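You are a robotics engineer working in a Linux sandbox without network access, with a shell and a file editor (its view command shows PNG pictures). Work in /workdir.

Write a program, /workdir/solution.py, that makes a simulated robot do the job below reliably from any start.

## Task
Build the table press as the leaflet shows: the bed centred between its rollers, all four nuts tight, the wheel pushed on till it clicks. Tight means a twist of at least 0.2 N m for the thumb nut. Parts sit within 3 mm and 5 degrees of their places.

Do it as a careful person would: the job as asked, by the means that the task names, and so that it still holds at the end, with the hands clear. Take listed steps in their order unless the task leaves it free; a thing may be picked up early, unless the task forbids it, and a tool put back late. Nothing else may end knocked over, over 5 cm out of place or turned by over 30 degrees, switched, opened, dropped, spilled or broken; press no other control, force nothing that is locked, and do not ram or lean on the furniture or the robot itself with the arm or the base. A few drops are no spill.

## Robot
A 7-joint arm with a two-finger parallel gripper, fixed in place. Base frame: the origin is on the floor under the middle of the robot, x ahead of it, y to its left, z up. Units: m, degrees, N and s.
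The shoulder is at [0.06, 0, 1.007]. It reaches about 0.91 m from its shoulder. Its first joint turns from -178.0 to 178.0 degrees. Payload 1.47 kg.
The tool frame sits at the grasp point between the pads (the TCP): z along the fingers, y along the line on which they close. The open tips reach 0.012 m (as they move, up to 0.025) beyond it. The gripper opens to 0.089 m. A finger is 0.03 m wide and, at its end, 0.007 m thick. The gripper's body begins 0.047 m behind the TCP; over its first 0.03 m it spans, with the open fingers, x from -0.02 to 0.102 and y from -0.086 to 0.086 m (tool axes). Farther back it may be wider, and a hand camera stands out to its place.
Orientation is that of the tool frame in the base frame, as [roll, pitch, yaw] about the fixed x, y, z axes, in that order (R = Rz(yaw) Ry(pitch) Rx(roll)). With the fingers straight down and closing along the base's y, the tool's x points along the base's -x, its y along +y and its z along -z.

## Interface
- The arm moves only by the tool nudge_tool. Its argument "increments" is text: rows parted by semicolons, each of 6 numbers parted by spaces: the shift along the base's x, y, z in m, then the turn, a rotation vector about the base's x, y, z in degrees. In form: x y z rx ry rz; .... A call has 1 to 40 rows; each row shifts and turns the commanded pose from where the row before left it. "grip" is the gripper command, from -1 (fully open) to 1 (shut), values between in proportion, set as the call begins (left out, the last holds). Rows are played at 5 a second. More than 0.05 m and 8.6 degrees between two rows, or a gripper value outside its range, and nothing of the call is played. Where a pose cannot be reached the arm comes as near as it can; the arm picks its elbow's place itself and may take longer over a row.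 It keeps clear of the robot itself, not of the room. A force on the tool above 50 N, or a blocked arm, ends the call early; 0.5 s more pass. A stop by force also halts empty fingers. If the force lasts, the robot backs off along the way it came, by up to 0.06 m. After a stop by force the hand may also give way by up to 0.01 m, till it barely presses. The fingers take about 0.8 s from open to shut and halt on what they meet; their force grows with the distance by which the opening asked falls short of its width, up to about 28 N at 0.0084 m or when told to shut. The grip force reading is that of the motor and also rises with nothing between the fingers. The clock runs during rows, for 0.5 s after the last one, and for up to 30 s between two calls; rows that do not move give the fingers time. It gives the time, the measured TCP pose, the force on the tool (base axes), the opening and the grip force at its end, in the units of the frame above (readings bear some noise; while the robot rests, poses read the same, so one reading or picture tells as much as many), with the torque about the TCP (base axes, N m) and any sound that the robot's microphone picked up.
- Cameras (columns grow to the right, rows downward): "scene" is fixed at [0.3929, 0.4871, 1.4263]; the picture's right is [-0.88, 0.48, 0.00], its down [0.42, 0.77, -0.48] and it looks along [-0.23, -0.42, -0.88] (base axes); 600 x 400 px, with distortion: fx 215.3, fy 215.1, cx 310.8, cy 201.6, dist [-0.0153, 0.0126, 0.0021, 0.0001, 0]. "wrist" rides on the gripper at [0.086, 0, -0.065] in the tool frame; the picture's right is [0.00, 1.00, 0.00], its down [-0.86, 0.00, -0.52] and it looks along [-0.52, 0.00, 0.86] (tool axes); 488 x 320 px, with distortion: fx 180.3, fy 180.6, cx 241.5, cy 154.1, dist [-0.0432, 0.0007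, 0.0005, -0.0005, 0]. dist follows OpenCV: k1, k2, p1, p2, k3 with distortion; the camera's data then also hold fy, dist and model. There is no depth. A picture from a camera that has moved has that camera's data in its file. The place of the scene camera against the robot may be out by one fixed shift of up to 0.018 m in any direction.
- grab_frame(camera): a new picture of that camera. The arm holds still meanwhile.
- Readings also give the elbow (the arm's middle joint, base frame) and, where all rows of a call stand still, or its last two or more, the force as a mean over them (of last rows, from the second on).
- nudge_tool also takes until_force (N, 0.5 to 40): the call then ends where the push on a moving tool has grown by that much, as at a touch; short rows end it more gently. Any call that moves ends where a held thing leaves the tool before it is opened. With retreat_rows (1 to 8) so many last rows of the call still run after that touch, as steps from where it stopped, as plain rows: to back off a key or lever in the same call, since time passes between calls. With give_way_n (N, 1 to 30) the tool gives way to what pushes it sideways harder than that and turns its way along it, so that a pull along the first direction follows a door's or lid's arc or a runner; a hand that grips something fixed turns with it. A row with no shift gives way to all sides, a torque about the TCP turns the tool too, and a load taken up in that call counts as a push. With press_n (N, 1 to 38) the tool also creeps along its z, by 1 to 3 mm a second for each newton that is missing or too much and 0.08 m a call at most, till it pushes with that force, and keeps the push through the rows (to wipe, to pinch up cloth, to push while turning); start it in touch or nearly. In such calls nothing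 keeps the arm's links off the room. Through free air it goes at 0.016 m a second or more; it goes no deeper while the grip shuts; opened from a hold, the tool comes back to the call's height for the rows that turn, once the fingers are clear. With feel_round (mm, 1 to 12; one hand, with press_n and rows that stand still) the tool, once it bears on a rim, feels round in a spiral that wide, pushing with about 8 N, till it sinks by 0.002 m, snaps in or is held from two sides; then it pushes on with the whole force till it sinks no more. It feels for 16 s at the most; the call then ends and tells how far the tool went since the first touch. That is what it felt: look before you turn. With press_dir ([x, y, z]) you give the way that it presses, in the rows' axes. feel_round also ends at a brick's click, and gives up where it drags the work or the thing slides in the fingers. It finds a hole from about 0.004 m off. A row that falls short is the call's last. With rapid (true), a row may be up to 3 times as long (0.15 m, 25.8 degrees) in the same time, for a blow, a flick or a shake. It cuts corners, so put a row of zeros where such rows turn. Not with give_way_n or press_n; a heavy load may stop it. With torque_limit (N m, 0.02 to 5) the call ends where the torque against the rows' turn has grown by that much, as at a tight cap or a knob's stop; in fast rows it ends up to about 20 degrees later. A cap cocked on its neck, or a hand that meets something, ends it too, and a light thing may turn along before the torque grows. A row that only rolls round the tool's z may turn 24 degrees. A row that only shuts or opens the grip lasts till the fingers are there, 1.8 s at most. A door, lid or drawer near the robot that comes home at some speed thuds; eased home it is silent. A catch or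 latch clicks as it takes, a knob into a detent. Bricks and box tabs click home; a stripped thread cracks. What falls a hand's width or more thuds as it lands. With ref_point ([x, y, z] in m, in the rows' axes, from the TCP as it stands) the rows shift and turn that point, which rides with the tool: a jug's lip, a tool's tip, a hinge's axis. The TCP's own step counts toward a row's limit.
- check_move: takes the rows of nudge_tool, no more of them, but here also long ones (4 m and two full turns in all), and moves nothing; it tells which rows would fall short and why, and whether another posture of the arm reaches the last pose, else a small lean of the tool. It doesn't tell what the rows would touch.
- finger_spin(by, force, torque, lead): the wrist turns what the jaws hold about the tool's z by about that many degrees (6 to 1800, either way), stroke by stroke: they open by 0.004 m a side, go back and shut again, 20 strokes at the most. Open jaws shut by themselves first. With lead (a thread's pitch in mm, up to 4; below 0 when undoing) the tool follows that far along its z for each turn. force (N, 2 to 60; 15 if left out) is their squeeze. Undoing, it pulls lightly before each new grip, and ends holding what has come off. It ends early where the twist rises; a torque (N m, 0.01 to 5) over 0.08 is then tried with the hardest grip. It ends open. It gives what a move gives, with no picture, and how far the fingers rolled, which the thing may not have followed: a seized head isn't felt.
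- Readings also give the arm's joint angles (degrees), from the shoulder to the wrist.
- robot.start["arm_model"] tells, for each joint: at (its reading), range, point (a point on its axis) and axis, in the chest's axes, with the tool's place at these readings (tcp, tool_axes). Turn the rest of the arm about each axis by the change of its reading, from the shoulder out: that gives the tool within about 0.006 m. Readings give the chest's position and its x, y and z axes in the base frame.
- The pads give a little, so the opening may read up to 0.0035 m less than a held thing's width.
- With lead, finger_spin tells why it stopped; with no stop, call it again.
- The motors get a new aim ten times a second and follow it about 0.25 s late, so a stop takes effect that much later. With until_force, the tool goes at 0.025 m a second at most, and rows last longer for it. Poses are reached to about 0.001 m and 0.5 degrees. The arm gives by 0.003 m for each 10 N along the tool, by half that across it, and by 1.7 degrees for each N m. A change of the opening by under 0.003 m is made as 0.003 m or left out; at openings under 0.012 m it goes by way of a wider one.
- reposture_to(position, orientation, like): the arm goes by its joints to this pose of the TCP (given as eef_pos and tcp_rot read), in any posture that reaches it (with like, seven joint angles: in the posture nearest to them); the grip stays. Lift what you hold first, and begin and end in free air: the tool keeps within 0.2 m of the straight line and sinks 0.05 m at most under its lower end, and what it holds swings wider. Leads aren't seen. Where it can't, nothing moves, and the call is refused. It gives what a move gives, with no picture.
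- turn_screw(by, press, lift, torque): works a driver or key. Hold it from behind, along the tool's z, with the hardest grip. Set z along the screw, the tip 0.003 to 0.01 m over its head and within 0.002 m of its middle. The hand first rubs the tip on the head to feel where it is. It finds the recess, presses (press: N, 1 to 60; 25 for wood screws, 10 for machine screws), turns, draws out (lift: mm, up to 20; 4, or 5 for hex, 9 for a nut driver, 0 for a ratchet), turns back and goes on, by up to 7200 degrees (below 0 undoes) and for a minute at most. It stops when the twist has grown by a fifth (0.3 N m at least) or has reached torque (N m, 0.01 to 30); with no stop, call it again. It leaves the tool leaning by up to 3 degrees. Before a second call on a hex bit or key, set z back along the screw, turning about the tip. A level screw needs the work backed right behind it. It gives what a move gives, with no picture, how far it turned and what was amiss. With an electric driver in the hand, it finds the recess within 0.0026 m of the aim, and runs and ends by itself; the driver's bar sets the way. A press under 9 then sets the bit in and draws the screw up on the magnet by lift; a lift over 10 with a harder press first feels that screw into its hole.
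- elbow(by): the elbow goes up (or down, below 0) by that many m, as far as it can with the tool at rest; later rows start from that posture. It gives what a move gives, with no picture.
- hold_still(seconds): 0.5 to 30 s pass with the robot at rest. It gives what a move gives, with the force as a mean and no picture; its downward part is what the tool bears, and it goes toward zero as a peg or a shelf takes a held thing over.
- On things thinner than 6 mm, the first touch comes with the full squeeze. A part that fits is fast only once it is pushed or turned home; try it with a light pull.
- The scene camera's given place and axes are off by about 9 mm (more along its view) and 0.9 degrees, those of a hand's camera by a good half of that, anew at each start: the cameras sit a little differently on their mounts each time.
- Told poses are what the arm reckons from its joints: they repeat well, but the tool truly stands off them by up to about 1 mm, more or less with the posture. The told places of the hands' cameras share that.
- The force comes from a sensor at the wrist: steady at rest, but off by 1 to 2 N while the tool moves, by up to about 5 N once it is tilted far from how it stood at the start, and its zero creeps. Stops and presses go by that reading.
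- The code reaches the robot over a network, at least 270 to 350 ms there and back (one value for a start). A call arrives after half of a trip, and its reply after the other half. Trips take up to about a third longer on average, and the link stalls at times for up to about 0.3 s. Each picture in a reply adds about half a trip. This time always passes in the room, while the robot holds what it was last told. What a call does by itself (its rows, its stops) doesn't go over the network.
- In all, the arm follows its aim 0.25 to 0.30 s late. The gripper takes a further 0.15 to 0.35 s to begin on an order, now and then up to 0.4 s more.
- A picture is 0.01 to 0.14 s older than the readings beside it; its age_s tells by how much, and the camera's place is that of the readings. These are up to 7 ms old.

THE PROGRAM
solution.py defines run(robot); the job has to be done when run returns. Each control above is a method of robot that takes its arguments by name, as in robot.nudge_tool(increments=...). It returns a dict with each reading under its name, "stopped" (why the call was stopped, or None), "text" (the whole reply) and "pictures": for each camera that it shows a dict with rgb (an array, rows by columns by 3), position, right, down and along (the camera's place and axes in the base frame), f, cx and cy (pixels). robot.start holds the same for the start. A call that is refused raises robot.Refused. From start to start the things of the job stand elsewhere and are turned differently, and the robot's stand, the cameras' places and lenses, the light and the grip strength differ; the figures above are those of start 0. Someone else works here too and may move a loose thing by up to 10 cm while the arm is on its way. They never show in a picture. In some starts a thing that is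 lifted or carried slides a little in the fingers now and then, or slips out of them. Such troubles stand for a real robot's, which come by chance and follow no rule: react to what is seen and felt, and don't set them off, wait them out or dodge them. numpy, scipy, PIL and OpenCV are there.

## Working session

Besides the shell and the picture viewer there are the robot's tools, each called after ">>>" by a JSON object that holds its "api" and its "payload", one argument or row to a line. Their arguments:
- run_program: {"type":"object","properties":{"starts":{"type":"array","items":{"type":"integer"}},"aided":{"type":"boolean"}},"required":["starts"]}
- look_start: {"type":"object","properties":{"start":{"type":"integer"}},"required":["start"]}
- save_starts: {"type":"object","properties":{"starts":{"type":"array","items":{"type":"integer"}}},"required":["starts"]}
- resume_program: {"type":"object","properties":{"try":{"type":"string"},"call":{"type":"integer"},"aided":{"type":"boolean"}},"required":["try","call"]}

Start 0 reads:
time: 0.0
eef_pos: [0.3898, -0.0382, 1.0865]
tcp_rot: [180.0, 0.0, -179.9]
wrist_force: [0.0, 0.0, 0.0]
moment: [0.0, 0.0, 0.0]
gripper_width: 0.0888
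gripper_force: 0.0
joint angles: [65.9, -49.6, -44.6, 121.3, -32.7, 97.3, -151.4]
elbow: [0.012, -0.1969, 1.2251]
chest position: [-0.0001, 0.0, 1.0069]
chest axes: [[1.0, 0.0002, 0.0], [-0.0002, 1.0, 0.0], [0.0, 0.0, 1.0]]
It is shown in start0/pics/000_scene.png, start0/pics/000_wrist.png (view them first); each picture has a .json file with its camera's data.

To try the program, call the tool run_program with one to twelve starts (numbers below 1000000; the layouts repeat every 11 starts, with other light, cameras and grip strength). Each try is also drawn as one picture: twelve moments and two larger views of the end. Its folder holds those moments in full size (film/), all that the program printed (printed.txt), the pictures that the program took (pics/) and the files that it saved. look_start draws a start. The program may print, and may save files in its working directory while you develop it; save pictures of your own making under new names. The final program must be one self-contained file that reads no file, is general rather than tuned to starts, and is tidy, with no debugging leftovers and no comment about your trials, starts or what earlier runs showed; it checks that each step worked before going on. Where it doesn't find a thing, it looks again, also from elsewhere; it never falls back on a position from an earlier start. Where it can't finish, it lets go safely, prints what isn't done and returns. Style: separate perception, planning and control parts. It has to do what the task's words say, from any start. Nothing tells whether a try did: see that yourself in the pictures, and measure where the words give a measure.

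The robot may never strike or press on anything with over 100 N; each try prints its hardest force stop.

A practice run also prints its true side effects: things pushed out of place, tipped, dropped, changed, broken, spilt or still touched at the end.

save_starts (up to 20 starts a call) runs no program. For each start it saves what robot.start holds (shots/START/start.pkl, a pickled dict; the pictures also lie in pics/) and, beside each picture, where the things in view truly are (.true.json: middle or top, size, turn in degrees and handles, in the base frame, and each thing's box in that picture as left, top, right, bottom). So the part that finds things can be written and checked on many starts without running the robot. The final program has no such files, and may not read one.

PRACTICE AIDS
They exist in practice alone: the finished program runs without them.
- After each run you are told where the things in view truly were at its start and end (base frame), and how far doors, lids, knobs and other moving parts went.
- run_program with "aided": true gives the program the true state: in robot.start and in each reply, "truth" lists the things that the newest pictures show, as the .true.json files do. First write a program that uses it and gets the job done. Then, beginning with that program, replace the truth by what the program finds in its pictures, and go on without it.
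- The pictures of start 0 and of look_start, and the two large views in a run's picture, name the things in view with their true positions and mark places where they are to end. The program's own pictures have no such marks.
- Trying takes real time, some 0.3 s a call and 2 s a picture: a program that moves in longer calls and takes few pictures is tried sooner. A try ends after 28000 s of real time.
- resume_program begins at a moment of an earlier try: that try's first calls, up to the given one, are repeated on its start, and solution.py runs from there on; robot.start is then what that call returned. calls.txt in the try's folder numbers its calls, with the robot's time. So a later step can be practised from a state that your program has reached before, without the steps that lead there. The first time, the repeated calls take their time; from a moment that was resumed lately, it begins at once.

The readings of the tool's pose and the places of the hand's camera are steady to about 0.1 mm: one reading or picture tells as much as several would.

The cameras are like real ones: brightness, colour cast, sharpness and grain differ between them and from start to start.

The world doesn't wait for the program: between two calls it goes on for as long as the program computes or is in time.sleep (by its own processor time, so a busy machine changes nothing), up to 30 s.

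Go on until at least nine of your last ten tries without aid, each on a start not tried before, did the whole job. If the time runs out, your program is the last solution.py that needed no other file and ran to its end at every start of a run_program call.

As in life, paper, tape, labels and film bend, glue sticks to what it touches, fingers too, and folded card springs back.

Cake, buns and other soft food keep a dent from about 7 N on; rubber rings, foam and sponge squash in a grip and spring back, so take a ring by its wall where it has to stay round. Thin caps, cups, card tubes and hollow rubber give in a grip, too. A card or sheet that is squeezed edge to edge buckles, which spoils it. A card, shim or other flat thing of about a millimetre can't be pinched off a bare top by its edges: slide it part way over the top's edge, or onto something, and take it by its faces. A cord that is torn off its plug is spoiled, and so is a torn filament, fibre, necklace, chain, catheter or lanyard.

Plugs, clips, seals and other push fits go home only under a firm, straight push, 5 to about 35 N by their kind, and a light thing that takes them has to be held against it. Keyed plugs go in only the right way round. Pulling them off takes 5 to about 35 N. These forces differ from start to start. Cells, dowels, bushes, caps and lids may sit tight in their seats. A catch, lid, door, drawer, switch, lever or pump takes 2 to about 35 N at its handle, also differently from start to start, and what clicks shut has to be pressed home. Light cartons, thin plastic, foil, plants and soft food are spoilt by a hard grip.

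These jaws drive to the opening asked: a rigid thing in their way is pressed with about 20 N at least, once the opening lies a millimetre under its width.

```bash
cd /workdir; ls -laR . | head -50; cat start0/pics/*.json; nproc; free -g; python3 -c "import cv2, scipy, numpy; print(cv2.__version__, scipy.__version__, numpy.__version__)"
```

```text
.:
total 16
drwxr-xr-x  4 agent agent 4096 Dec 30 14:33 .
drwxr-xr-x 22 root  root  4096 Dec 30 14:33 ..
drwxr-xr-x  2 agent agent 4096 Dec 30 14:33 pics
drwxr-xr-x  3 agent agent 4096 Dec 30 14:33 start0

./pics:
total 8
drwxr-xr-x 2 agent agent 4096 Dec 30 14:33 .
drwxr-xr-x 4 agent agent 4096 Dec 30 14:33 ..

./start0:
total 12
drwxr-xr-x 3 agent agent 4096 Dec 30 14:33 .
drwxr-xr-x 4 agent agent 4096 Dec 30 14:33 ..
drwxr-xr-x 2 agent agent 4096 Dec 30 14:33 pics

./start0/pics:
total 656
drwxr-xr-x 2 agent agent   4096 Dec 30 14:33 .
drwxr-xr-x 3 agent agent   4096 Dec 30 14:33 ..
-rw-r--r-- 1 agent agent    275 Jan  1  1970 000_scene.json
-rw-r--r-- 1 agent agent 400445 Jan  1  1970 000_scene.png
-rw-r--r-- 1 agent agent    270 Jan  1  1970 000_wrist.json
-rw-r--r-- 1 agent agent 251308 Jan  1  1970 000_wrist.png
{"position": [0.3929, 0.4871, 1.4263], "right": [-0.876, 0.4822, 0.0], "down": [0.4238, 0.7699, -0.4771], "along": [-0.2301, -0.4179, -0.8789], "f": 215.3, "cx": 310.8, "cy": 201.6, "fy": 215.1, "dist": [-0.0153, 0.0126, 0.0021, 0.0001, 0], "model": "radial", "age_s": 0.052}{"position": [0.3047, -0.0389, 1.1512], "right": [-0.0006, 1.0, 0.0], "down": [0.8554, 0.0005, 0.518], "along": [0.518, 0.0004, -0.8554], "f": 180.3, "cx": 241.5, "cy": 154.1, "fy": 180.6, "dist": [-0.0432, 0.0007, 0.0005, -0.0005, 0], "model": "radial", "age_s": 0.024}2
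               total        used        free      shared  buff/cache   available
Mem:               3           0           3           0           0           3
Swap:              0           0           0
4.12.0 1.16.1 2.3.5
```

View /workdir/start0/pics/000_scene.png

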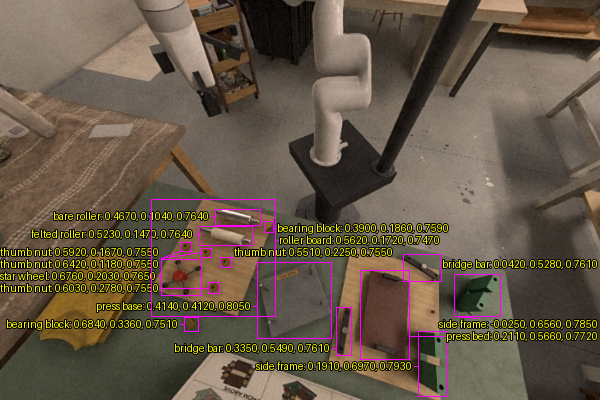

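View /workdir/start0/pics/000_wrist.png

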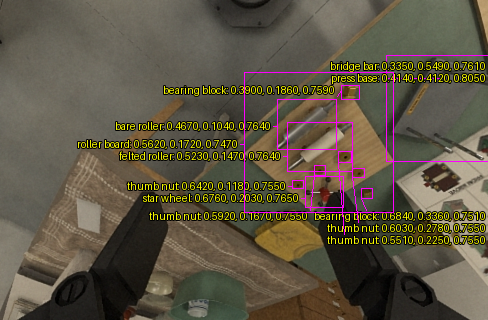

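>>> {"api": "save_starts", "payload": {
  "starts": [0,1,2,3,4,5,6,7,8,9,10]
}}

```text
shots/0: start.pkl, pics/000_scene.true.json, pics/000_wrist.true.json
shots/1: start.pkl, pics/000_scene.true.json, pics/000_wrist.true.json
shots/2: start.pkl, pics/000_scene.true.json, pics/000_wrist.true.json
shots/3: start.pkl, pics/000_scene.true.json, pics/000_wrist.true.json
shots/4: start.pkl, pics/000_scene.true.json, pics/000_wrist.true.json
shots/5: start.pkl, pics/000_scene.true.json, pics/000_wrist.true.json
shots/6: start.pkl, pics/000_scene.true.json, pics/000_wrist.true.json
shots/7: start.pkl, pics/000_scene.true.json, pics/000_wrist.true.json
shots/8: start.pkl, pics/000_scene.true.json, pics/000_wrist.true.json
shots/9: start.pkl, pics/000_scene.true.json, pics/000_wrist.true.json
shots/10: start.pkl, pics/000_scene.true.json, pics/000_wrist.true.json
```

```bash
cd /workdir; ls -R shots/0; cat shots/0/pics/000_scene.true.json; echo; python3 -c "
import pickle
d=pickle.load(open('shots/0/start.pkl','rb'))
for k,v in d.items():
    if k=='pictures':
        for c,p in v.items(): print(c,{a:(b if a!='rgb' else b.shape) for a,b in p.items()})
    else: print(k,v)
"
```

```text
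shots/0:
pics
start.pkl

shots/0/pics:
000_scene.json
000_scene.png
000_scene.true.json
000_wrist.json
000_wrist.png
000_wrist.true.json
{"time_s": 0.0, "things": [{"name": "press base", "centre": [0.414, 0.412, 0.805], "size": [0.17, 0.15, 0.129], "yaw": -10.0, "tilt": 0, "foot_top_z": [0.74, 0.869], "box": [257, 262, 331, 338]}, {"name": "side frame", "centre": [-0.025, 0.656, 0.785], "size": [0.027, 0.108, 0.09], "yaw": 106.0, "tilt": 0, "foot_top_z": [0.74, 0.83], "box": [454, 274, 500, 316]}, {"name": "side frame", "centre": [0.191, 0.697, 0.793], "size": [0.027, 0.108, 0.09], "yaw": 138.0, "tilt": 0, "foot_top_z": [0.748, 0.838], "box": [418, 331, 446, 396]}, {"name": "bare roller", "centre": [0.467, 0.104, 0.764], "size": [0.032, 0.032, 0.156], "yaw": 46.0, "tilt": 90, "foot_top_z": [0.748, 0.78], "box": [215, 209, 260, 225]}, {"name": "felted roller", "centre": [0.523, 0.147, 0.764], "size": [0.032, 0.032, 0.176], "yaw": 46.0, "tilt": 90, "foot_top_z": [0.748, 0.78], "box": [199, 226, 252, 245]}, {"name": "press bed", "centre": [0.211, 0.566, 0.772], "size": [0.112, 0.19, 0.024], "yaw": -45.0, "tilt": 0, "foot_top_z": [0.76, 0.784], "box": [360, 270, 409, 359]}, {"name": "bearing block", "centre": [0.39, 0.186, 0.759], "size": [0.023, 0.022, 0.022], "yaw": 180.0, "tilt": 0, "foot_top_z": [0.748, 0.77], "box": [264, 221, 273, 232]}, {"name": "bridge bar", "centre": [0.042, 0.528, 0.761], "size": [0.016, 0.108, 0.026], "yaw": 25.0, "tilt": 0, "foot_top_z": [0.748, 0.774], "box": [403, 254, 441, 281]}, {"name": "bearing block", "centre": [0.684, 0.336, 0.751], "size": [0.023, 0.022, 0.022], "yaw": 110.0, "tilt": 0, "foot_top_z": [0.74, 0.762], "box": [184, 317, 198, 331]}, {"name": "bridge bar", "centre": [0.335, 0.549, 0.761], "size": [0.016, 0.108, 0.026], "yaw":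 -45.0, "tilt": 0, "foot_top_z": [0.748, 0.774], "box": [336, 307, 351, 355]}, {"name": "thumb nut", "centre": [0.603, 0.278, 0.755], "size": [0.027, 0.027, 0.015], "yaw": -44.0, "tilt": 0, "foot_top_z": [0.748, 0.763], "box": [208, 282, 219, 293]}, {"name": "thumb nut", "centre": [0.551, 0.225, 0.755], "size": [0.027, 0.027, 0.015], "yaw": -44.0, "tilt": 0, "foot_top_z": [0.748, 0.763], "box": [220, 257, 230, 267]}, {"name": "thumb nut", "centre": [0.592, 0.167, 0.755], "size": [0.027, 0.027, 0.015], "yaw": -44.0, "tilt": 0, "foot_top_z": [0.748, 0.763], "box": [201, 248, 211, 257]}, {"name": "thumb nut", "centre": [0.642, 0.118, 0.755], "size": [0.027, 0.027, 0.015], "yaw": -44.0, "tilt": 0, "foot_top_z": [0.748, 0.763], "box": [180, 242, 191, 251]}, {"name": "star wheel", "centre": [0.676, 0.203, 0.765], "size": [0.084, 0.084, 0.034], "yaw": -44.0, "tilt": 0, "foot_top_z": [0.748, 0.782], "box": [161, 259, 201, 295]}, {"name": "roller board", "centre": [0.562, 0.172, 0.747], "size": [0.27, 0.31, 0.015], "yaw": -44.0, "tilt": 0, "foot_top_z": [0.74, 0.755], "box": [151, 199, 275, 316]}]}
stopped None
text time: 0.0
eef_pos: [0.3898, -0.0382, 1.0865]
tcp_rot: [180.0, 0.0, -179.9]
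wrist_force: [0.0, 0.0, 0.0]
moment: [0.0, 0.0, 0.0]
gripper_width: 0.0888
gripper_force: 0.0
joint angles: [65.9, -49.6, -44.6, 121.3, -32.7, 97.3, -151.4]
elbow: [0.012, -0.1969, 1.2251]
chest position: [-0.0001, 0.0, 1.0069]
chest axes: [[1.0, 0.0002, 0.0], [-0.0002, 1.0, 0.0], [0.0, 0.0, 1.0]]
time 0.0
eef_pos [0.3898, -0.0382, 1.0865]
tcp_rot [180.0, 0.0, -179.9]
wrist_force [0.0, 0.0, 0.0]
moment [0.0, 0.0, 0.0]
gripper_width 0.0888
gripper_force 0.0
joint angles [65.9, -49.6, -44.6, 121.3, -32.7, 97.3, -151.4]
elbow [0.012, -0.1969, 1.2251]
chest position [-0.0001, 0.0, 1.0069]
chest axes [[1.0, 0.0002, 0.0], [-0.0002, 1.0, 0.0], [0.0, 0.0, 1.0]]
scene {'position': array([0.3929, 0.4871, 1.4263]), 'right': array([-0.876 ,  0.4822,  0.    ]), 'down': array([ 0.4238,  0.7699, -0.4771]), 'along': array([-0.2301, -0.4179, -0.8789]), 'f': 215.3, 'cx': 310.8, 'cy': 201.6, 'fy': 215.1, 'dist': array([-0.0153,  0.0126,  0.0021,  0.0001,  0.    ]), 'model': 'radial', 'age_s': 0.052, 'rgb': (400, 600, 3)}
wrist {'position': array([ 0.3047, -0.0389,  1.1512]), 'right': array([-6.e-04,  1.e+00,  0.e+00]), 'down': array([8.554e-01, 5.000e-04, 5.180e-01]), 'along': array([ 5.180e-01,  4.000e-04, -8.554e-01]), 'f': 180.3, 'cx': 241.5, 'cy': 154.1, 'fy': 180.6, 'dist': array([-0.0432,  0.0007,  0.0005, -0.0005,  0.    ]), 'model': 'radial', 'age_s': 0.024, 'rgb': (320, 488, 3)}
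arm_model {'at': [65.86, -49.61, -44.63, 121.29, -32.66, 97.29, -151.44], 'range': [[-175.0, 175.0], [-116.0, 118.0], [-175.0, 175.0], [-3.0, 181.0], [-175.0, 175.0], [-95.0, 178.0], [-175.0, 175.0]], 'point': [[0.06, 0.0, 0.0], [0.06, 0.0, 0.0], [-0.0313, -0.2036, 0.1899], [0.0123, -0.1966, 0.2183], [0.3233, -0.0746, 0.3264], [0.3233, -0.0746, 0.3264], [0.39, -0.0383, 0.2294]], 'axis': [[0.0, 0.0, 1.0], [-0.9125, 0.409, 0.0], [-0.3116, -0.695, 0.648], [-0.4632, 0.7065, 0.5351], [0.8708, 0.475, 0.1267], [-0.4788, 0.8779, -0.0002], [-0.0001, -0.0003, -1.0]], 'slides': [False, False, False, False, False, False, False], 'tcp': [0.39, -0.0383, 0.0796], 'tool_axes': [[-1.0, -0.0008, 0.0001], [-0.0008, 1.0, -0.0003], [-0.0001, -0.0003, -1.0]]}
```

```bash
cd /workdir; python3 -c "
import pickle,cv2,numpy as np
ims=[]
for s in range(11):
    d=pickle.load(open(f'shots/{s}/start.pkl','rb'))
    im=d['scene']['rgb'][:,:,::-1].copy()
    cv2.putText(im,str(s),(5,25),0,1,(0,255,255),2)
    ims.append(im)
    print(s,d['eef_pos'],d['tcp_rot'],d['joint angles'],d['chest position'],d['scene']['position'],d['scene']['along'],d['scene']['f'],d['wrist']['f'],d['wrist']['rgb'].shape)
ims.append(ims[0]*0)
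cv2.imwrite('pics/a.png',np.vstack([np.hstack(ims[i*3:i*3+3]) for i in range(2)]))
cv2.imwrite('pics/b.png',np.vstack([np.hstack(ims[i*3:i*3+3]) for i in range(2,4)]))
"
python3 -c "
import json
for s in range(11):
    print('---',s)
    for t in json.load(open(f'/workdir/shots/{s}/pics/000_scene.true.json'))['things']:
        print(t['name'],t['centre'],t['size'],t['yaw'],t['tilt'],t['foot_top_z'],{k:v for k,v in t.items() if k not in ('name','centre','size','yaw','tilt','foot_top_z','box')})
"
```

```text
--- 0
press base [0.414, 0.412, 0.805] [0.17, 0.15, 0.129] -10.0 0 [0.74, 0.869] {}
side frame [-0.025, 0.656, 0.785] [0.027, 0.108, 0.09] 106.0 0 [0.74, 0.83] {}
side frame [0.191, 0.697, 0.793] [0.027, 0.108, 0.09] 138.0 0 [0.748, 0.838] {}
bare roller [0.467, 0.104, 0.764] [0.032, 0.032, 0.156] 46.0 90 [0.748, 0.78] {}
felted roller [0.523, 0.147, 0.764] [0.032, 0.032, 0.176] 46.0 90 [0.748, 0.78] {}
press bed [0.211, 0.566, 0.772] [0.112, 0.19, 0.024] -45.0 0 [0.76, 0.784] {}
bearing block [0.39, 0.186, 0.759] [0.023, 0.022, 0.022] 180.0 0 [0.748, 0.77] {}
bridge bar [0.042, 0.528, 0.761] [0.016, 0.108, 0.026] 25.0 0 [0.748, 0.774] {}
bearing block [0.684, 0.336, 0.751] [0.023, 0.022, 0.022] 110.0 0 [0.74, 0.762] {}
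bridge bar [0.335, 0.549, 0.761] [0.016, 0.108, 0.026] -45.0 0 [0.748, 0.774] {}
thumb nut [0.603, 0.278, 0.755] [0.027, 0.027, 0.015] -44.0 0 [0.748, 0.763] {}
thumb nut [0.551, 0.225, 0.755] [0.027, 0.027, 0.015] -44.0 0 [0.748, 0.763] {}
thumb nut [0.592, 0.167, 0.755] [0.027, 0.027, 0.015] -44.0 0 [0.748, 0.763] {}
thumb nut [0.642, 0.118, 0.755] [0.027, 0.027, 0.015] -44.0 0 [0.748, 0.763] {}
star wheel [0.676, 0.203, 0.765] [0.084, 0.084, 0.034] -44.0 0 [0.748, 0.782] {}
roller board [0.562, 0.172, 0.747] [0.27, 0.31, 0.015] -44.0 0 [0.74, 0.755] {}
--- 1
press base [0.382, 0.274, 0.805] [0.17, 0.15, 0.129] -133.0 0 [0.74, 0.869] {}
side frame [-0.022, 0.542, 0.785] [0.027, 0.108, 0.09] -59.0 0 [0.74, 0.83] {}
side frame [0.182, 0.764, 0.785] [0.027, 0.108, 0.09] 34.0 0 [0.74, 0.83] {}
bare roller [0.489, 0.041, 0.764] [0.032, 0.032, 0.156] 45.0 90 [0.748, 0.78] {}
felted roller [0.546, 0.083, 0.764] [0.032, 0.032, 0.176] 45.0 90 [0.748, 0.78] {}
press bed [0.211, 0.496, 0.772] [0.112, 0.19, 0.024] -45.0 0 [0.76, 0.784] {}
bearing block [0.374, 0.084, 0.752] [0.023, 0.022, 0.022] 31.0 10 [0.739, 0.765] {}
bridge bar [0.093, 0.377, 0.758] [0.016, 0.108, 0.026] -123.0 17 [0.74, 0.775] {}
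bearing block [0.692, 0.237, 0.752] [0.023, 0.022, 0.022] 66.0 11 [0.739, 0.765] {}
bridge bar [0.354, 0.454, 0.759] [0.016, 0.108, 0.026] 154.0 16 [0.74, 0.779] {}
thumb nut [0.625, 0.191, 0.755] [0.027, 0.027, 0.015] -168.0 0 [0.748, 0.763] {}
thumb nut [0.59, 0.155, 0.755] [0.027, 0.027, 0.015] 62.0 0 [0.748, 0.763] {}
thumb nut [0.615, 0.103, 0.755] [0.027, 0.027, 0.015] -45.0 0 [0.748, 0.763] {}
thumb nut [0.665, 0.054, 0.755] [0.027, 0.027, 0.015] -45.0 0 [0.748, 0.763] {}
star wheel [0.699, 0.138, 0.765] [0.084, 0.084, 0.034] -45.0 0 [0.748, 0.782] {}
roller board [0.585, 0.108, 0.747] [0.27, 0.31, 0.015] -45.0 0 [0.74, 0.755] {}
--- 2
press base [0.517, 0.425, 0.805] [0.17, 0.15, 0.129] 131.0 0 [0.74, 0.869] {}
side frame [0.211, 0.81, 0.785] [0.027, 0.108, 0.09] 88.0 0 [0.74, 0.83] {}
side frame [0.083, 0.706, 0.785] [0.027, 0.108, 0.09] -164.0 0 [0.74, 0.83] {}
bare roller [0.56, 0.112, 0.764] [0.032, 0.032, 0.156] 45.0 90 [0.748, 0.78] {}
felted roller [0.616, 0.154, 0.764] [0.032, 0.032, 0.176] 45.0 90 [0.748, 0.78] {}
press bed [0.282, 0.566, 0.772] [0.112, 0.19, 0.024] -45.0 0 [0.76, 0.784] {}
bearing block [0.63, 0.375, 0.751] [0.023, 0.022, 0.022] -137.0 90 [0.74, 0.762] {}
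bridge bar [0.191, 0.428, 0.759] [0.016, 0.108, 0.026] -115.0 16 [0.74, 0.779] {}
bearing block [0.798, 0.448, 0.751] [0.023, 0.022, 0.022] -42.0 0 [0.74, 0.762] {}
bridge bar [0.413, 0.53, 0.761] [0.016, 0.108, 0.026] 160.0 0 [0.748, 0.774] {}
thumb nut [0.698, 0.285, 0.755] [0.027, 0.027, 0.015] -45.0 0 [0.748, 0.763] {}
thumb nut [0.645, 0.232, 0.755] [0.027, 0.027, 0.015] -45.0 0 [0.748, 0.763] {}
thumb nut [0.676, 0.16, 0.755] [0.027, 0.027, 0.015] 129.0 0 [0.748, 0.763] {}
thumb nut [0.735, 0.125, 0.755] [0.027, 0.027, 0.015] -45.0 0 [0.748, 0.763] {}
star wheel [0.77, 0.209, 0.765] [0.084, 0.084, 0.034] -45.0 0 [0.748, 0.782] {}
--- 3
press base [0.495, 0.33, 0.805] [0.17, 0.15, 0.129] 47.0 0 [0.74, 0.869] {}
side frame [0.157, 0.702, 0.785] [0.027, 0.108, 0.09] -58.0 0 [0.74, 0.83] {}
side frame [0.31, 0.682, 0.792] [0.027, 0.108, 0.09] -69.0 7 [0.74, 0.843] {}
bare roller [0.56, 0.041, 0.764] [0.032, 0.032, 0.156] 45.0 90 [0.748, 0.78] {}
felted roller [0.616, 0.083, 0.764] [0.032, 0.032, 0.176] 45.0 90 [0.748, 0.78] {}
press bed [0.267, 0.482, 0.772] [0.112, 0.19, 0.024] -47.0 0 [0.76, 0.784] {}
bearing block [0.593, 0.253, 0.751] [0.023, 0.022, 0.022] 135.0 0 [0.74, 0.762] {}
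bridge bar [0.321, 0.327, 0.748] [0.016, 0.108, 0.026] -44.0 90 [0.74, 0.756] {}
bearing block [0.76, 0.279, 0.751] [0.023, 0.022, 0.022] -118.0 0 [0.74, 0.762] {}
bridge bar [0.419, 0.483, 0.761] [0.016, 0.108, 0.026] 135.0 0 [0.748, 0.774] {}
thumb nut [0.685, 0.217, 0.755] [0.027, 0.027, 0.015] 50.0 0 [0.748, 0.763] {}
thumb nut [0.645, 0.161, 0.755] [0.027, 0.027, 0.015] -45.0 0 [0.748, 0.763] {}
thumb nut [0.686, 0.103, 0.755] [0.027, 0.027, 0.015] -45.0 0 [0.748, 0.763] {}
thumb nut [0.735, 0.054, 0.755] [0.027, 0.027, 0.015] -45.0 0 [0.748, 0.763] {}
star wheel [0.77, 0.138, 0.765] [0.084, 0.084, 0.034] -45.0 0 [0.748, 0.782] {}
frame board [0.259, 0.49, 0.753] [0.27, 0.31, 0.026] -47.0 0 [0.74, 0.766] {}
--- 4
press base [0.47, 0.348, 0.805] [0.17, 0.15, 0.129] -122.0 0 [0.74, 0.869] {}
side frame [0.029, 0.584, 0.785] [0.027, 0.108, 0.09] -11.0 0 [0.74, 0.83] {}
side frame [0.073, 0.696, 0.785] [0.027, 0.108, 0.09] 47.0 0 [0.74, 0.83] {}
bare roller [0.524, 0.076, 0.764] [0.032, 0.032, 0.156] 45.0 90 [0.748, 0.78] {}
felted roller [0.581, 0.119, 0.764] [0.032, 0.032, 0.176] 45.0 90 [0.748, 0.78] {}
press bed [0.247, 0.531, 0.772] [0.112, 0.19, 0.024] -45.0 0 [0.76, 0.784] {}
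bearing block [0.582, 0.271, 0.759] [0.023, 0.022, 0.022] -131.0 0 [0.748, 0.77] {}
bridge bar [0.264, 0.407, 0.761] [0.016, 0.108, 0.026] -45.0 0 [0.748, 0.774] {}
bearing block [0.824, 0.332, 0.751] [0.023, 0.022, 0.022] 110.0 0 [0.74, 0.762] {}
bridge bar [0.392, 0.486, 0.758] [0.016, 0.108, 0.026] 120.0 16 [0.74, 0.777] {}
thumb nut [0.663, 0.25, 0.755] [0.027, 0.027, 0.015] -45.0 0 [0.748, 0.763] {}
thumb nut [0.61, 0.197, 0.755] [0.027, 0.027, 0.015] -45.0 0 [0.748, 0.763] {}
thumb nut [0.651, 0.139, 0.755] [0.027, 0.027, 0.015] -45.0 0 [0.748, 0.763] {}
thumb nut [0.7, 0.089, 0.755] [0.027, 0.027, 0.015] -45.0 0 [0.748, 0.763] {}
star wheel [0.735, 0.173, 0.765] [0.084, 0.084, 0.034] -45.0 0 [0.748, 0.782] {}
--- 5
press base [0.454, 0.394, 0.805] [0.17, 0.15, 0.129] -142.0 0 [0.74, 0.869] {}
side frame [0.037, 0.673, 0.789] [0.027, 0.108, 0.09] -176.0 6 [0.739, 0.839] {}
side frame [0.217, 0.778, 0.791] [0.027, 0.108, 0.09] 115.0 7 [0.739, 0.843] {}
bare roller [0.489, 0.112, 0.764] [0.032, 0.032, 0.156] 45.0 90 [0.748, 0.78] {}
felted roller [0.546, 0.154, 0.764] [0.032, 0.032, 0.176] 45.0 90 [0.748, 0.78] {}
press bed [0.194, 0.564, 0.772] [0.112, 0.19, 0.024] -44.0 0 [0.76, 0.784] {}
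bearing block [0.639, 0.046, 0.759] [0.023, 0.022, 0.022] 128.0 0 [0.748, 0.77] {}
bridge bar [0.214, 0.441, 0.761] [0.016, 0.108, 0.026] -44.0 0 [0.748, 0.774] {}
bearing block [0.731, 0.366, 0.751] [0.023, 0.022, 0.022] -137.0 0 [0.74, 0.762] {}
bridge bar [0.34, 0.532, 0.76] [0.016, 0.108, 0.026] 6.0 9 [0.74, 0.781] {}
thumb nut [0.621, 0.267, 0.755] [0.027, 0.027, 0.015] 75.0 0 [0.748, 0.763] {}
thumb nut [0.574, 0.232, 0.755] [0.027, 0.027, 0.015] -45.0 0 [0.748, 0.763] {}
thumb nut [0.615, 0.174, 0.755] [0.027, 0.027, 0.015] -45.0 0 [0.748, 0.763] {}
thumb nut [0.665, 0.125, 0.755] [0.027, 0.027, 0.015] -45.0 0 [0.748, 0.763] {}
star wheel [0.699, 0.209, 0.765] [0.084, 0.084, 0.034] -45.0 0 [0.748, 0.782] {}
--- 6
press base [0.376, 0.379, 0.805] [0.17, 0.15, 0.129] 9.0 0 [0.74, 0.869] {}
side frame [0.039, 0.698, 0.785] [0.027, 0.108, 0.09] -37.0 0 [0.74, 0.83] {}
side frame [0.163, 0.767, 0.79] [0.027, 0.108, 0.09] 7.0 6 [0.74, 0.84] {}
bare roller [0.454, 0.076, 0.764] [0.032, 0.032, 0.156] 45.0 90 [0.748, 0.78] {}
felted roller [0.51, 0.119, 0.764] [0.032, 0.032, 0.176] 45.0 90 [0.748, 0.78] {}
press bed [0.176, 0.531, 0.772] [0.112, 0.19, 0.024] -45.0 0 [0.76, 0.784] {}
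bearing block [0.484, 0.287, 0.752] [0.023, 0.022, 0.022] 102.0 10 [0.739, 0.765] {}
bridge bar [0.146, 0.343, 0.761] [0.016, 0.108, 0.026] -31.0 0 [0.748, 0.774] {}
bearing block [0.655, 0.335, 0.751] [0.023, 0.022, 0.022] -96.0 0 [0.74, 0.762] {}
bridge bar [0.3, 0.513, 0.761] [0.016, 0.108, 0.026] -45.0 0 [0.748, 0.774] {}
thumb nut [0.592, 0.25, 0.755] [0.027, 0.027, 0.015] -45.0 0 [0.748, 0.763] {}
thumb nut [0.531, 0.203, 0.755] [0.027, 0.027, 0.015] 42.0 0 [0.748, 0.763] {}
thumb nut [0.58, 0.139, 0.755] [0.027, 0.027, 0.015] -45.0 0 [0.748, 0.763] {}
thumb nut [0.629, 0.089, 0.755] [0.027, 0.027, 0.015] -45.0 0 [0.748, 0.763] {}
star wheel [0.655, 0.178, 0.765] [0.084, 0.084, 0.034] 69.0 0 [0.748, 0.782] {}
press leaflet [0.538, 0.583, 0.873] [0.42, 0.193, 0.265] -44.0 0 [0.74, 1.005] {}
--- 7
press base [0.372, 0.358, 0.805] [0.17, 0.15, 0.129] 41.0 0 [0.74, 0.869] {}
side frame [-0.052, 0.589, 0.785] [0.027, 0.108, 0.09] -101.0 0 [0.74, 0.83] {}
side frame [0.131, 0.833, 0.785] [0.027, 0.108, 0.09] 124.0 0 [0.74, 0.83] {}
bare roller [0.437, 0.082, 0.764] [0.032, 0.032, 0.156] 44.0 90 [0.748, 0.78] {}
felted roller [0.495, 0.124, 0.764] [0.032, 0.032, 0.176] 44.0 90 [0.748, 0.78] {}
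press bed [0.176, 0.531, 0.772] [0.112, 0.19, 0.024] -45.0 0 [0.76, 0.784] {}
bearing block [0.52, 0.25, 0.759] [0.023, 0.022, 0.022] -3.0 0 [0.748, 0.77] {}
bridge bar [0.142, 0.315, 0.748] [0.016, 0.108, 0.026] -126.0 90 [0.74, 0.756] {}
bearing block [0.709, 0.357, 0.751] [0.023, 0.022, 0.022] -56.0 0 [0.74, 0.762] {}
bridge bar [0.329, 0.528, 0.761] [0.016, 0.108, 0.026] 120.0 0 [0.748, 0.774] {}
thumb nut [0.578, 0.253, 0.755] [0.027, 0.027, 0.015] -46.0 0 [0.748, 0.763] {}
thumb nut [0.527, 0.177, 0.755] [0.027, 0.027, 0.015] 56.0 0 [0.748, 0.763] {}
thumb nut [0.582, 0.132, 0.755] [0.027, 0.027, 0.015] 43.0 0 [0.748, 0.763] {}
thumb nut [0.613, 0.092, 0.755] [0.027, 0.027, 0.015] -46.0 0 [0.748, 0.763] {}
star wheel [0.649, 0.176, 0.765] [0.084, 0.084, 0.034] -46.0 0 [0.748, 0.782] {}
frame board [0.167, 0.54, 0.753] [0.27, 0.31, 0.026] -45.0 0 [0.74, 0.766] {}
--- 8
press base [0.499, 0.431, 0.805] [0.17, 0.15, 0.129] -134.0 0 [0.74, 0.869] {}
side frame [0.037, 0.66, 0.785] [0.027, 0.108, 0.09] -124.0 0 [0.74, 0.83] {}
side frame [0.189, 0.656, 0.793] [0.027, 0.108, 0.09] 98.0 0 [0.748, 0.838] {}
bare roller [0.548, 0.118, 0.764] [0.032, 0.032, 0.156] 44.0 90 [0.748, 0.78] {}
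felted roller [0.605, 0.16, 0.764] [0.032, 0.032, 0.176] 44.0 90 [0.748, 0.78] {}
press bed [0.28, 0.561, 0.772] [0.112, 0.19, 0.024] -46.0 0 [0.76, 0.784] {}
bearing block [0.637, 0.021, 0.759] [0.023, 0.022, 0.022] -70.0 0 [0.748, 0.77] {}
bridge bar [0.285, 0.403, 0.761] [0.016, 0.108, 0.026] 124.0 0 [0.748, 0.774] {}
bearing block [0.774, 0.407, 0.751] [0.023, 0.022, 0.022] -5.0 0 [0.74, 0.762] {}
bridge bar [0.403, 0.541, 0.761] [0.016, 0.108, 0.026] -46.0 0 [0.748, 0.774] {}
thumb nut [0.688, 0.29, 0.755] [0.027, 0.027, 0.015] -46.0 0 [0.748, 0.763] {}
thumb nut [0.635, 0.237, 0.755] [0.027, 0.027, 0.015] -46.0 0 [0.748, 0.763] {}
thumb nut [0.675, 0.179, 0.755] [0.027, 0.027, 0.015] -46.0 0 [0.748, 0.763] {}
thumb nut [0.724, 0.129, 0.755] [0.027, 0.027, 0.015] -46.0 0 [0.748, 0.763] {}
star wheel [0.759, 0.212, 0.765] [0.084, 0.084, 0.034] -46.0 0 [0.748, 0.782] {}
--- 9
press base [0.44, 0.444, 0.805] [0.17, 0.15, 0.129] -145.0 0 [0.74, 0.869] {}
side frame [0.1, 0.587, 0.793] [0.027, 0.108, 0.09] -39.0 0 [0.748, 0.838] {}
side frame [0.107, 0.747, 0.785] [0.027, 0.108, 0.09] 109.0 0 [0.74, 0.83] {}
bare roller [0.513, 0.142, 0.764] [0.032, 0.032, 0.156] 48.0 90 [0.748, 0.78] {}
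felted roller [0.568, 0.188, 0.764] [0.032, 0.032, 0.176] 48.0 90 [0.748, 0.78] {}
press bed [0.247, 0.602, 0.772] [0.112, 0.19, 0.024] -45.0 0 [0.76, 0.784] {}
bearing block [0.44, 0.266, 0.751] [0.023, 0.022, 0.022] -115.0 90 [0.74, 0.762] {}
bridge bar [0.213, 0.44, 0.761] [0.016, 0.108, 0.026] 146.0 0 [0.748, 0.774] {}
bearing block [0.643, 0.383, 0.759] [0.023, 0.022, 0.022] -146.0 0 [0.748, 0.77] {}
bridge bar [0.37, 0.584, 0.761] [0.016, 0.108, 0.026] -45.0 0 [0.748, 0.774] {}
thumb nut [0.642, 0.323, 0.755] [0.027, 0.027, 0.015] -42.0 0 [0.748, 0.763] {}
thumb nut [0.592, 0.267, 0.755] [0.027, 0.027, 0.015] -42.0 0 [0.748, 0.763] {}
thumb nut [0.636, 0.212, 0.755] [0.027, 0.027, 0.015] -42.0 0 [0.748, 0.763] {}
thumb nut [0.688, 0.165, 0.755] [0.027, 0.027, 0.015] -42.0 0 [0.748, 0.763] {}
star wheel [0.718, 0.251, 0.765] [0.084, 0.084, 0.034] -42.0 0 [0.748, 0.782] {}
roller board [0.605, 0.215, 0.747] [0.27, 0.31, 0.015] -42.0 0 [0.74, 0.755] {}
--- 10
press base [0.463, 0.319, 0.805] [0.17, 0.15, 0.129] -44.0 0 [0.74, 0.869] {}
side frame [0.256, 0.622, 0.793] [0.027, 0.108, 0.09] -23.0 0 [0.748, 0.838] {}
side frame [0.102, 0.634, 0.785] [0.027, 0.108, 0.09] 144.0 0 [0.74, 0.83] {}
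bare roller [0.524, 0.006, 0.764] [0.032, 0.032, 0.156] 45.0 90 [0.748, 0.78] {}
felted roller [0.581, 0.048, 0.764] [0.032, 0.032, 0.176] 45.0 90 [0.748, 0.78] {}
press bed [0.241, 0.448, 0.772] [0.112, 0.19, 0.024] -42.0 0 [0.76, 0.784] {}
bearing block [0.565, 0.171, 0.759] [0.023, 0.022, 0.022] -45.0 0 [0.748, 0.77] {}
bridge bar [0.266, 0.293, 0.761] [0.016, 0.108, 0.026] -58.0 0 [0.748, 0.774] {}
bearing block [0.834, 0.162, 0.751] [0.023, 0.022, 0.022] -149.0 0 [0.74, 0.762] {}
bridge bar [0.406, 0.492, 0.761] [0.016, 0.108, 0.026] -147.0 0 [0.748, 0.774] {}
thumb nut [0.663, 0.179, 0.755] [0.027, 0.027, 0.015] -45.0 0 [0.748, 0.763] {}
thumb nut [0.61, 0.126, 0.755] [0.027, 0.027, 0.015] -45.0 0 [0.748, 0.763] {}
thumb nut [0.651, 0.068, 0.755] [0.027, 0.027, 0.015] -45.0 0 [0.748, 0.763] {}
thumb nut [0.719, 0.015, 0.755] [0.027, 0.027, 0.015] -16.0 0 [0.748, 0.763] {}
star wheel [0.735, 0.103, 0.765] [0.084, 0.084, 0.034] -45.0 0 [0.748, 0.782] {}
roller board [0.62, 0.073, 0.747] [0.27, 0.31, 0.015] -45.0 0 [0.74, 0.755] {}Traceback (most recent call last):
  File "<string>", line 6, in <module>
    im=d['scene']['rgb'][:,:,::-1].copy()
       ~^^^^^^^^^
KeyError: 'scene'
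```

View /workdir/pics/a.png

```text
The path /workdir/pics/a.png does not exist. Please provide a valid path.
```

View /workdir/pics/b.png

```text
The path /workdir/pics/b.png does not exist. Please provide a valid path.
```

```bash
cd /workdir; python3 -c "
import pickle,cv2,numpy as np
ims=[]
for s in range(11):
    d=pickle.load(open(f'shots/{s}/start.pkl','rb'))
    p=d['pictures']
    im=p['scene']['rgb'][:,:,::-1].copy()
    cv2.putText(im,str(s),(5,25),0,1,(0,255,255),2)
    ims.append(im)
    print(s,d['eef_pos'],d['tcp_rot'],d['joint angles'],d['chest position'],p['scene']['position'],p['scene']['along'],p['scene']['f'],p['wrist']['f'],p['wrist']['rgb'].shape)
ims.append(ims[0]*0)
cv2.imwrite('pics/a.png',np.vstack([np.hstack(ims[i*3:i*3+3]) for i in range(2)]))
cv2.imwrite('pics/b.png',np.vstack([np.hstack(ims[i*3:i*3+3]) for i in range(2,4)]))
print(d.keys())
"
```

```text
0 [0.3898, -0.0382, 1.0865] [180.0, 0.0, -179.9] [65.9, -49.6, -44.6, 121.3, -32.7, 97.3, -151.4] [-0.0001, 0.0, 1.0069] [0.3929 0.4871 1.4263] [-0.2301 -0.4179 -0.8789] 215.3 180.3 (320, 488, 3)
1 [0.3695, 0.1295, 1.1168] [180.0, 0.0, 179.9] [69.8, -33.7, -32.3, 116.9, -17.3, 92.5, -138.5] [0.0, 0.0002, 1.0069] [0.3907 0.492  1.4252] [-0.3034 -0.2599 -0.9167] 236.5 180.3 (320, 488, 3)
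2 [0.377, 0.1062, 1.1048] [-180.0, 0.0, -179.9] [68.4, -35.7, -34.1, 119.3, -19.2, 91.3, -141.0] [-0.0001, 0.0001, 1.0071] [ 0.4002 -0.4714  1.4422] [ 0.0055  0.932  -0.3624] 270.9 180.3 (320, 488, 3)
3 [0.2499, 0.3647, 1.1516] [180.0, 0.0, 180.0] [62.0, -10.8, 0.4, 98.0, 0.1, 92.7, -117.6] [0.0001, 0.0, 1.007] [0.2179 0.6368 1.4257] [-0.0692 -0.4282 -0.901 ] 260.8 180.3 (320, 488, 3)
4 [0.4293, -0.0704, 1.129] [180.0, 0.0, -180.0] [-34.3, -19.8, 18.5, 109.0, 6.1, 89.8, 163.1] [-0.0, -0.0001, 1.0072] [0.3915 0.6348 1.268 ] [-0.2751 -0.4919 -0.826 ] 207.5 180.3 (320, 488, 3)
5 [0.3575, 0.2941, 1.1213] [-180.0, 0.1, -179.9] [41.3, -10.8, 3.0, 103.2, 0.5, 87.5, -135.9] [0.0, -0.0, 1.0069] [0.2218 0.6374 1.4253] [ 0.0583 -0.4085 -0.9109] 241.5 180.3 (320, 488, 3)
6 [0.4142, 0.3362, 1.0569] [-179.9, 0.0, -179.9] [41.8, 1.8, 1.7, 100.1, -0.1, 78.2, -136.5] [-0.0001, -0.0, 1.0068] [ 0.3884 -0.4737  1.2822] [-0.3757  0.8532 -0.3617] 245.6 180.3 (320, 488, 3)
7 [0.1572, 0.4215, 1.0737] [-180.0, 0.0, 180.0] [76.6, -9.0, 0.4, 109.2, 0.1, 79.9, -103.0] [0.0001, -0.0, 1.007] [ 0.4073 -0.4733  1.44  ] [ 0.2393  0.8684 -0.4343] 243.0 180.3 (320, 488, 3)
8 [0.406, 0.0683, 1.1279] [-179.8, 0.0, -179.9] [83.6, -41.2, -45.4, 110.9, -28.5, 99.5, -138.9] [0.0, -0.0001, 1.0071] [ 0.4128 -0.6245  1.2819] [ 0.4133  0.8294 -0.3759] 309.8 180.3 (320, 488, 3)
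9 [0.3859, 0.0682, 1.0694] [-180.0, 0.1, 180.0] [75.9, -45.0, -42.8, 125.0, -28.8, 91.1, -138.0] [0.0001, -0.0, 1.0069] [0.054  0.4909 1.4243] [ 0.1298 -0.2977 -0.9458] 207.5 180.3 (320, 488, 3)
10 [0.3799, 0.0441, 1.12] [-180.0, 0.0, -180.0] [80.5, -48.7, -41.7, 116.4, -30.7, 102.1, -137.1] [-0.0001, -0.0001, 1.007] [ 0.226  -0.6232  1.2791] [ 0.1969  0.871  -0.4502] 293.0 180.3 (320, 488, 3)
dict_keys(['stopped', 'text', 'time', 'eef_pos', 'tcp_rot', 'wrist_force', 'moment', 'gripper_width', 'gripper_force', 'joint angles', 'elbow', 'chest position', 'chest axes', 'pictures', 'arm_model'])
```

View /workdir/pics/a.png

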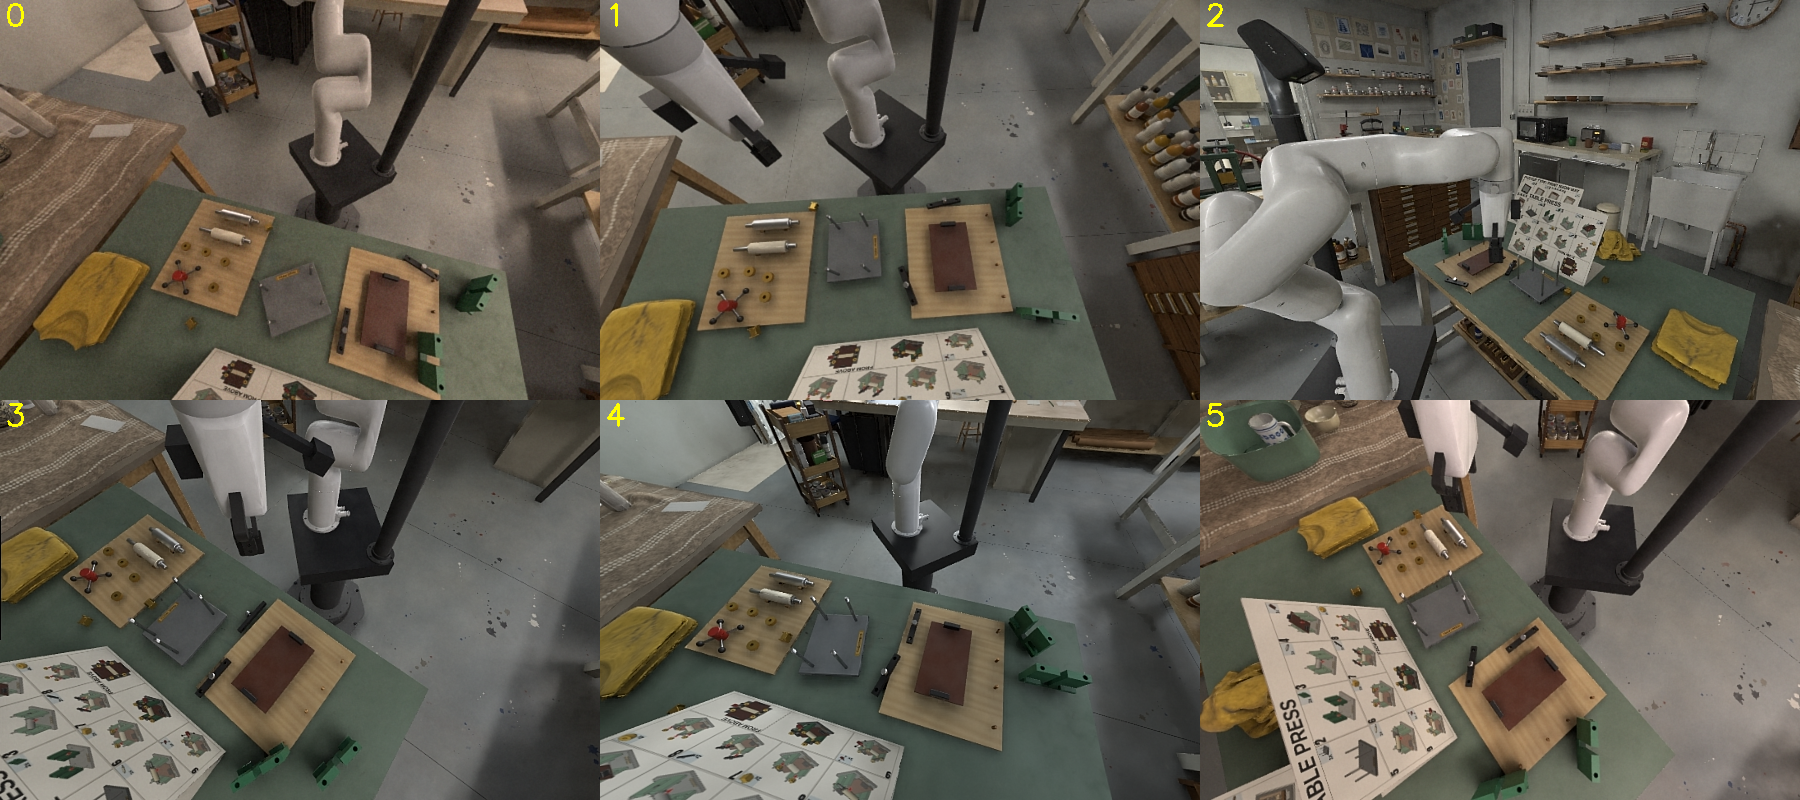

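View /workdir/pics/b.png

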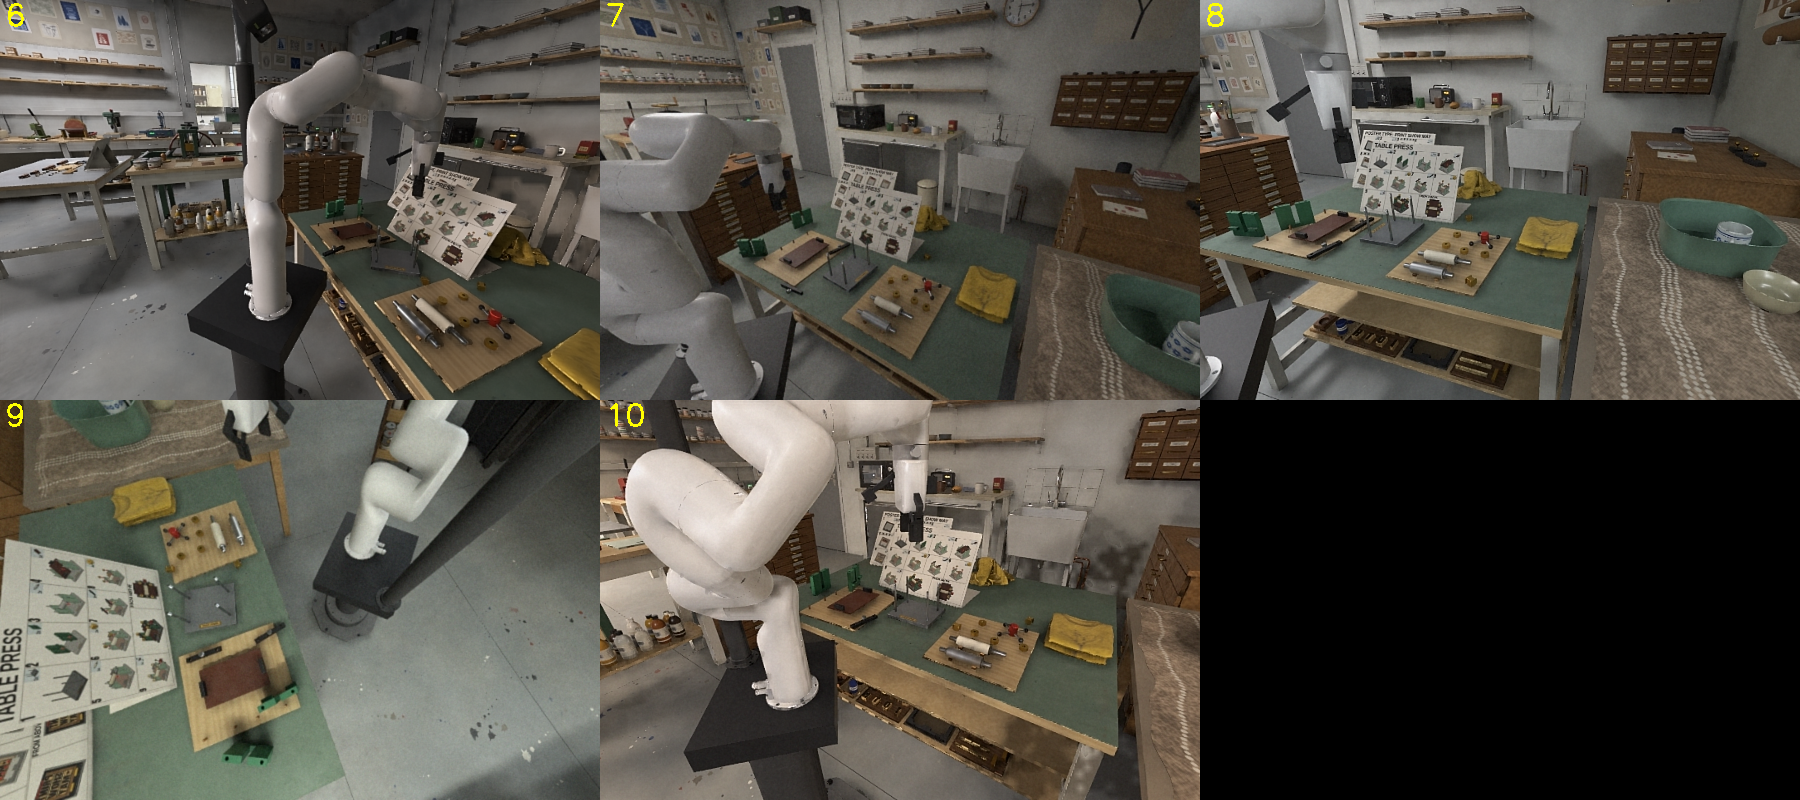

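>>> {"api": "look_start", "payload": {
  "start": 6
}}

```text
time: 0.0
eef_pos: [0.4142, 0.3362, 1.0569]
tcp_rot: [-179.9, 0.0, -179.9]
wrist_force: [0.0, 0.0, 0.0]
moment: [0.0, 0.0, 0.0]
gripper_width: 0.0889
gripper_force: 0.1
joint angles: [41.8, 1.8, 1.7, 100.1, -0.1, 78.2, -136.5]
elbow: [0.105, 0.0419, 1.298]
chest position: [-0.0001, -0.0, 1.0068]
chest axes: [[1.0, 0.0, 0.0], [0.0, 1.0, 0.0], [0.0, 0.0, 1.0]]
pictures: runs/002_start6/pics/000_scene.png, runs/002_start6/pics/000_wrist.png
```

View /workdir/runs/002_start6/pics/000_wrist.png

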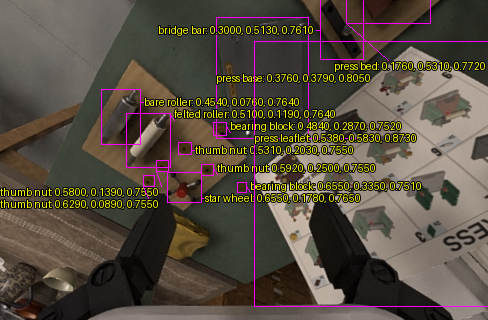

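View /workdir/runs/002_start6/pics/000_scene.png

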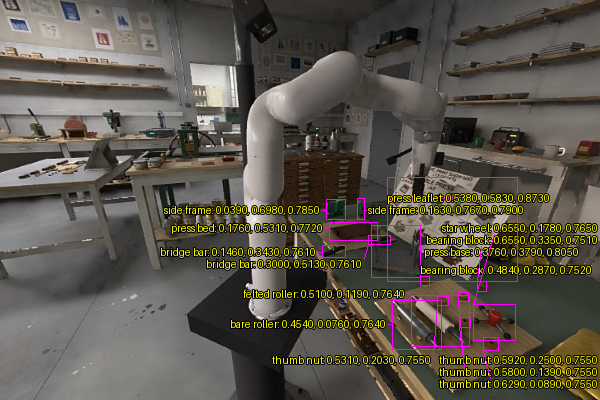

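```bash
cd /workdir; for s in 0 1 2 3 4 5 6 7 8 9 10; do python3 -c "
import json
s=$s
for t in json.load(open(f'/workdir/shots/{s}/pics/000_wrist.true.json'))['things']:
    if t['name'] not in ('press base','side frame','bare roller','felted roller','press bed','bearing block','bridge bar','thumb nut','star wheel'): print(s,t)
"; done; ls runs runs/*
```

```text
0 {'name': 'roller board', 'centre': [0.562, 0.172, 0.747], 'size': [0.27, 0.31, 0.015], 'yaw': -44.0, 'tilt': 0, 'foot_top_z': [0.74, 0.755], 'box': [244, 72, 393, 212]}
1 {'name': 'roller board', 'centre': [0.585, 0.108, 0.747], 'size': [0.27, 0.31, 0.015], 'yaw': -45.0, 'tilt': 0, 'foot_top_z': [0.74, 0.755], 'box': [166, 99, 303, 215]}
3 {'name': 'frame board', 'centre': [0.259, 0.49, 0.753], 'size': [0.27, 0.31, 0.026], 'yaw': -47.0, 'tilt': 0, 'foot_top_z': [0.74, 0.766], 'box': [211, -18, 366, 158]}
6 {'name': 'press leaflet', 'centre': [0.538, 0.583, 0.873], 'size': [0.42, 0.193, 0.265], 'yaw': -44.0, 'tilt': 0, 'foot_top_z': [0.74, 1.005], 'box': [254, 41, 500, 306]}
7 {'name': 'frame board', 'centre': [0.167, 0.54, 0.753], 'size': [0.27, 0.31, 0.026], 'yaw': -45.0, 'tilt': 0, 'foot_top_z': [0.74, 0.766], 'box': [200, -24, 385, 174]}
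9 {'name': 'roller board', 'centre': [0.605, 0.215, 0.747], 'size': [0.27, 0.31, 0.015], 'yaw': -42.0, 'tilt': 0, 'foot_top_z': [0.74, 0.755], 'box': [220, 100, 368, 226]}
10 {'name': 'roller board', 'centre': [0.62, 0.073, 0.747], 'size': [0.27, 0.31, 0.015], 'yaw': -45.0, 'tilt': 0, 'foot_top_z': [0.74, 0.755], 'box': [184, 104, 315, 215]}
runs:
002_start6

runs/002_start6:
pics
```

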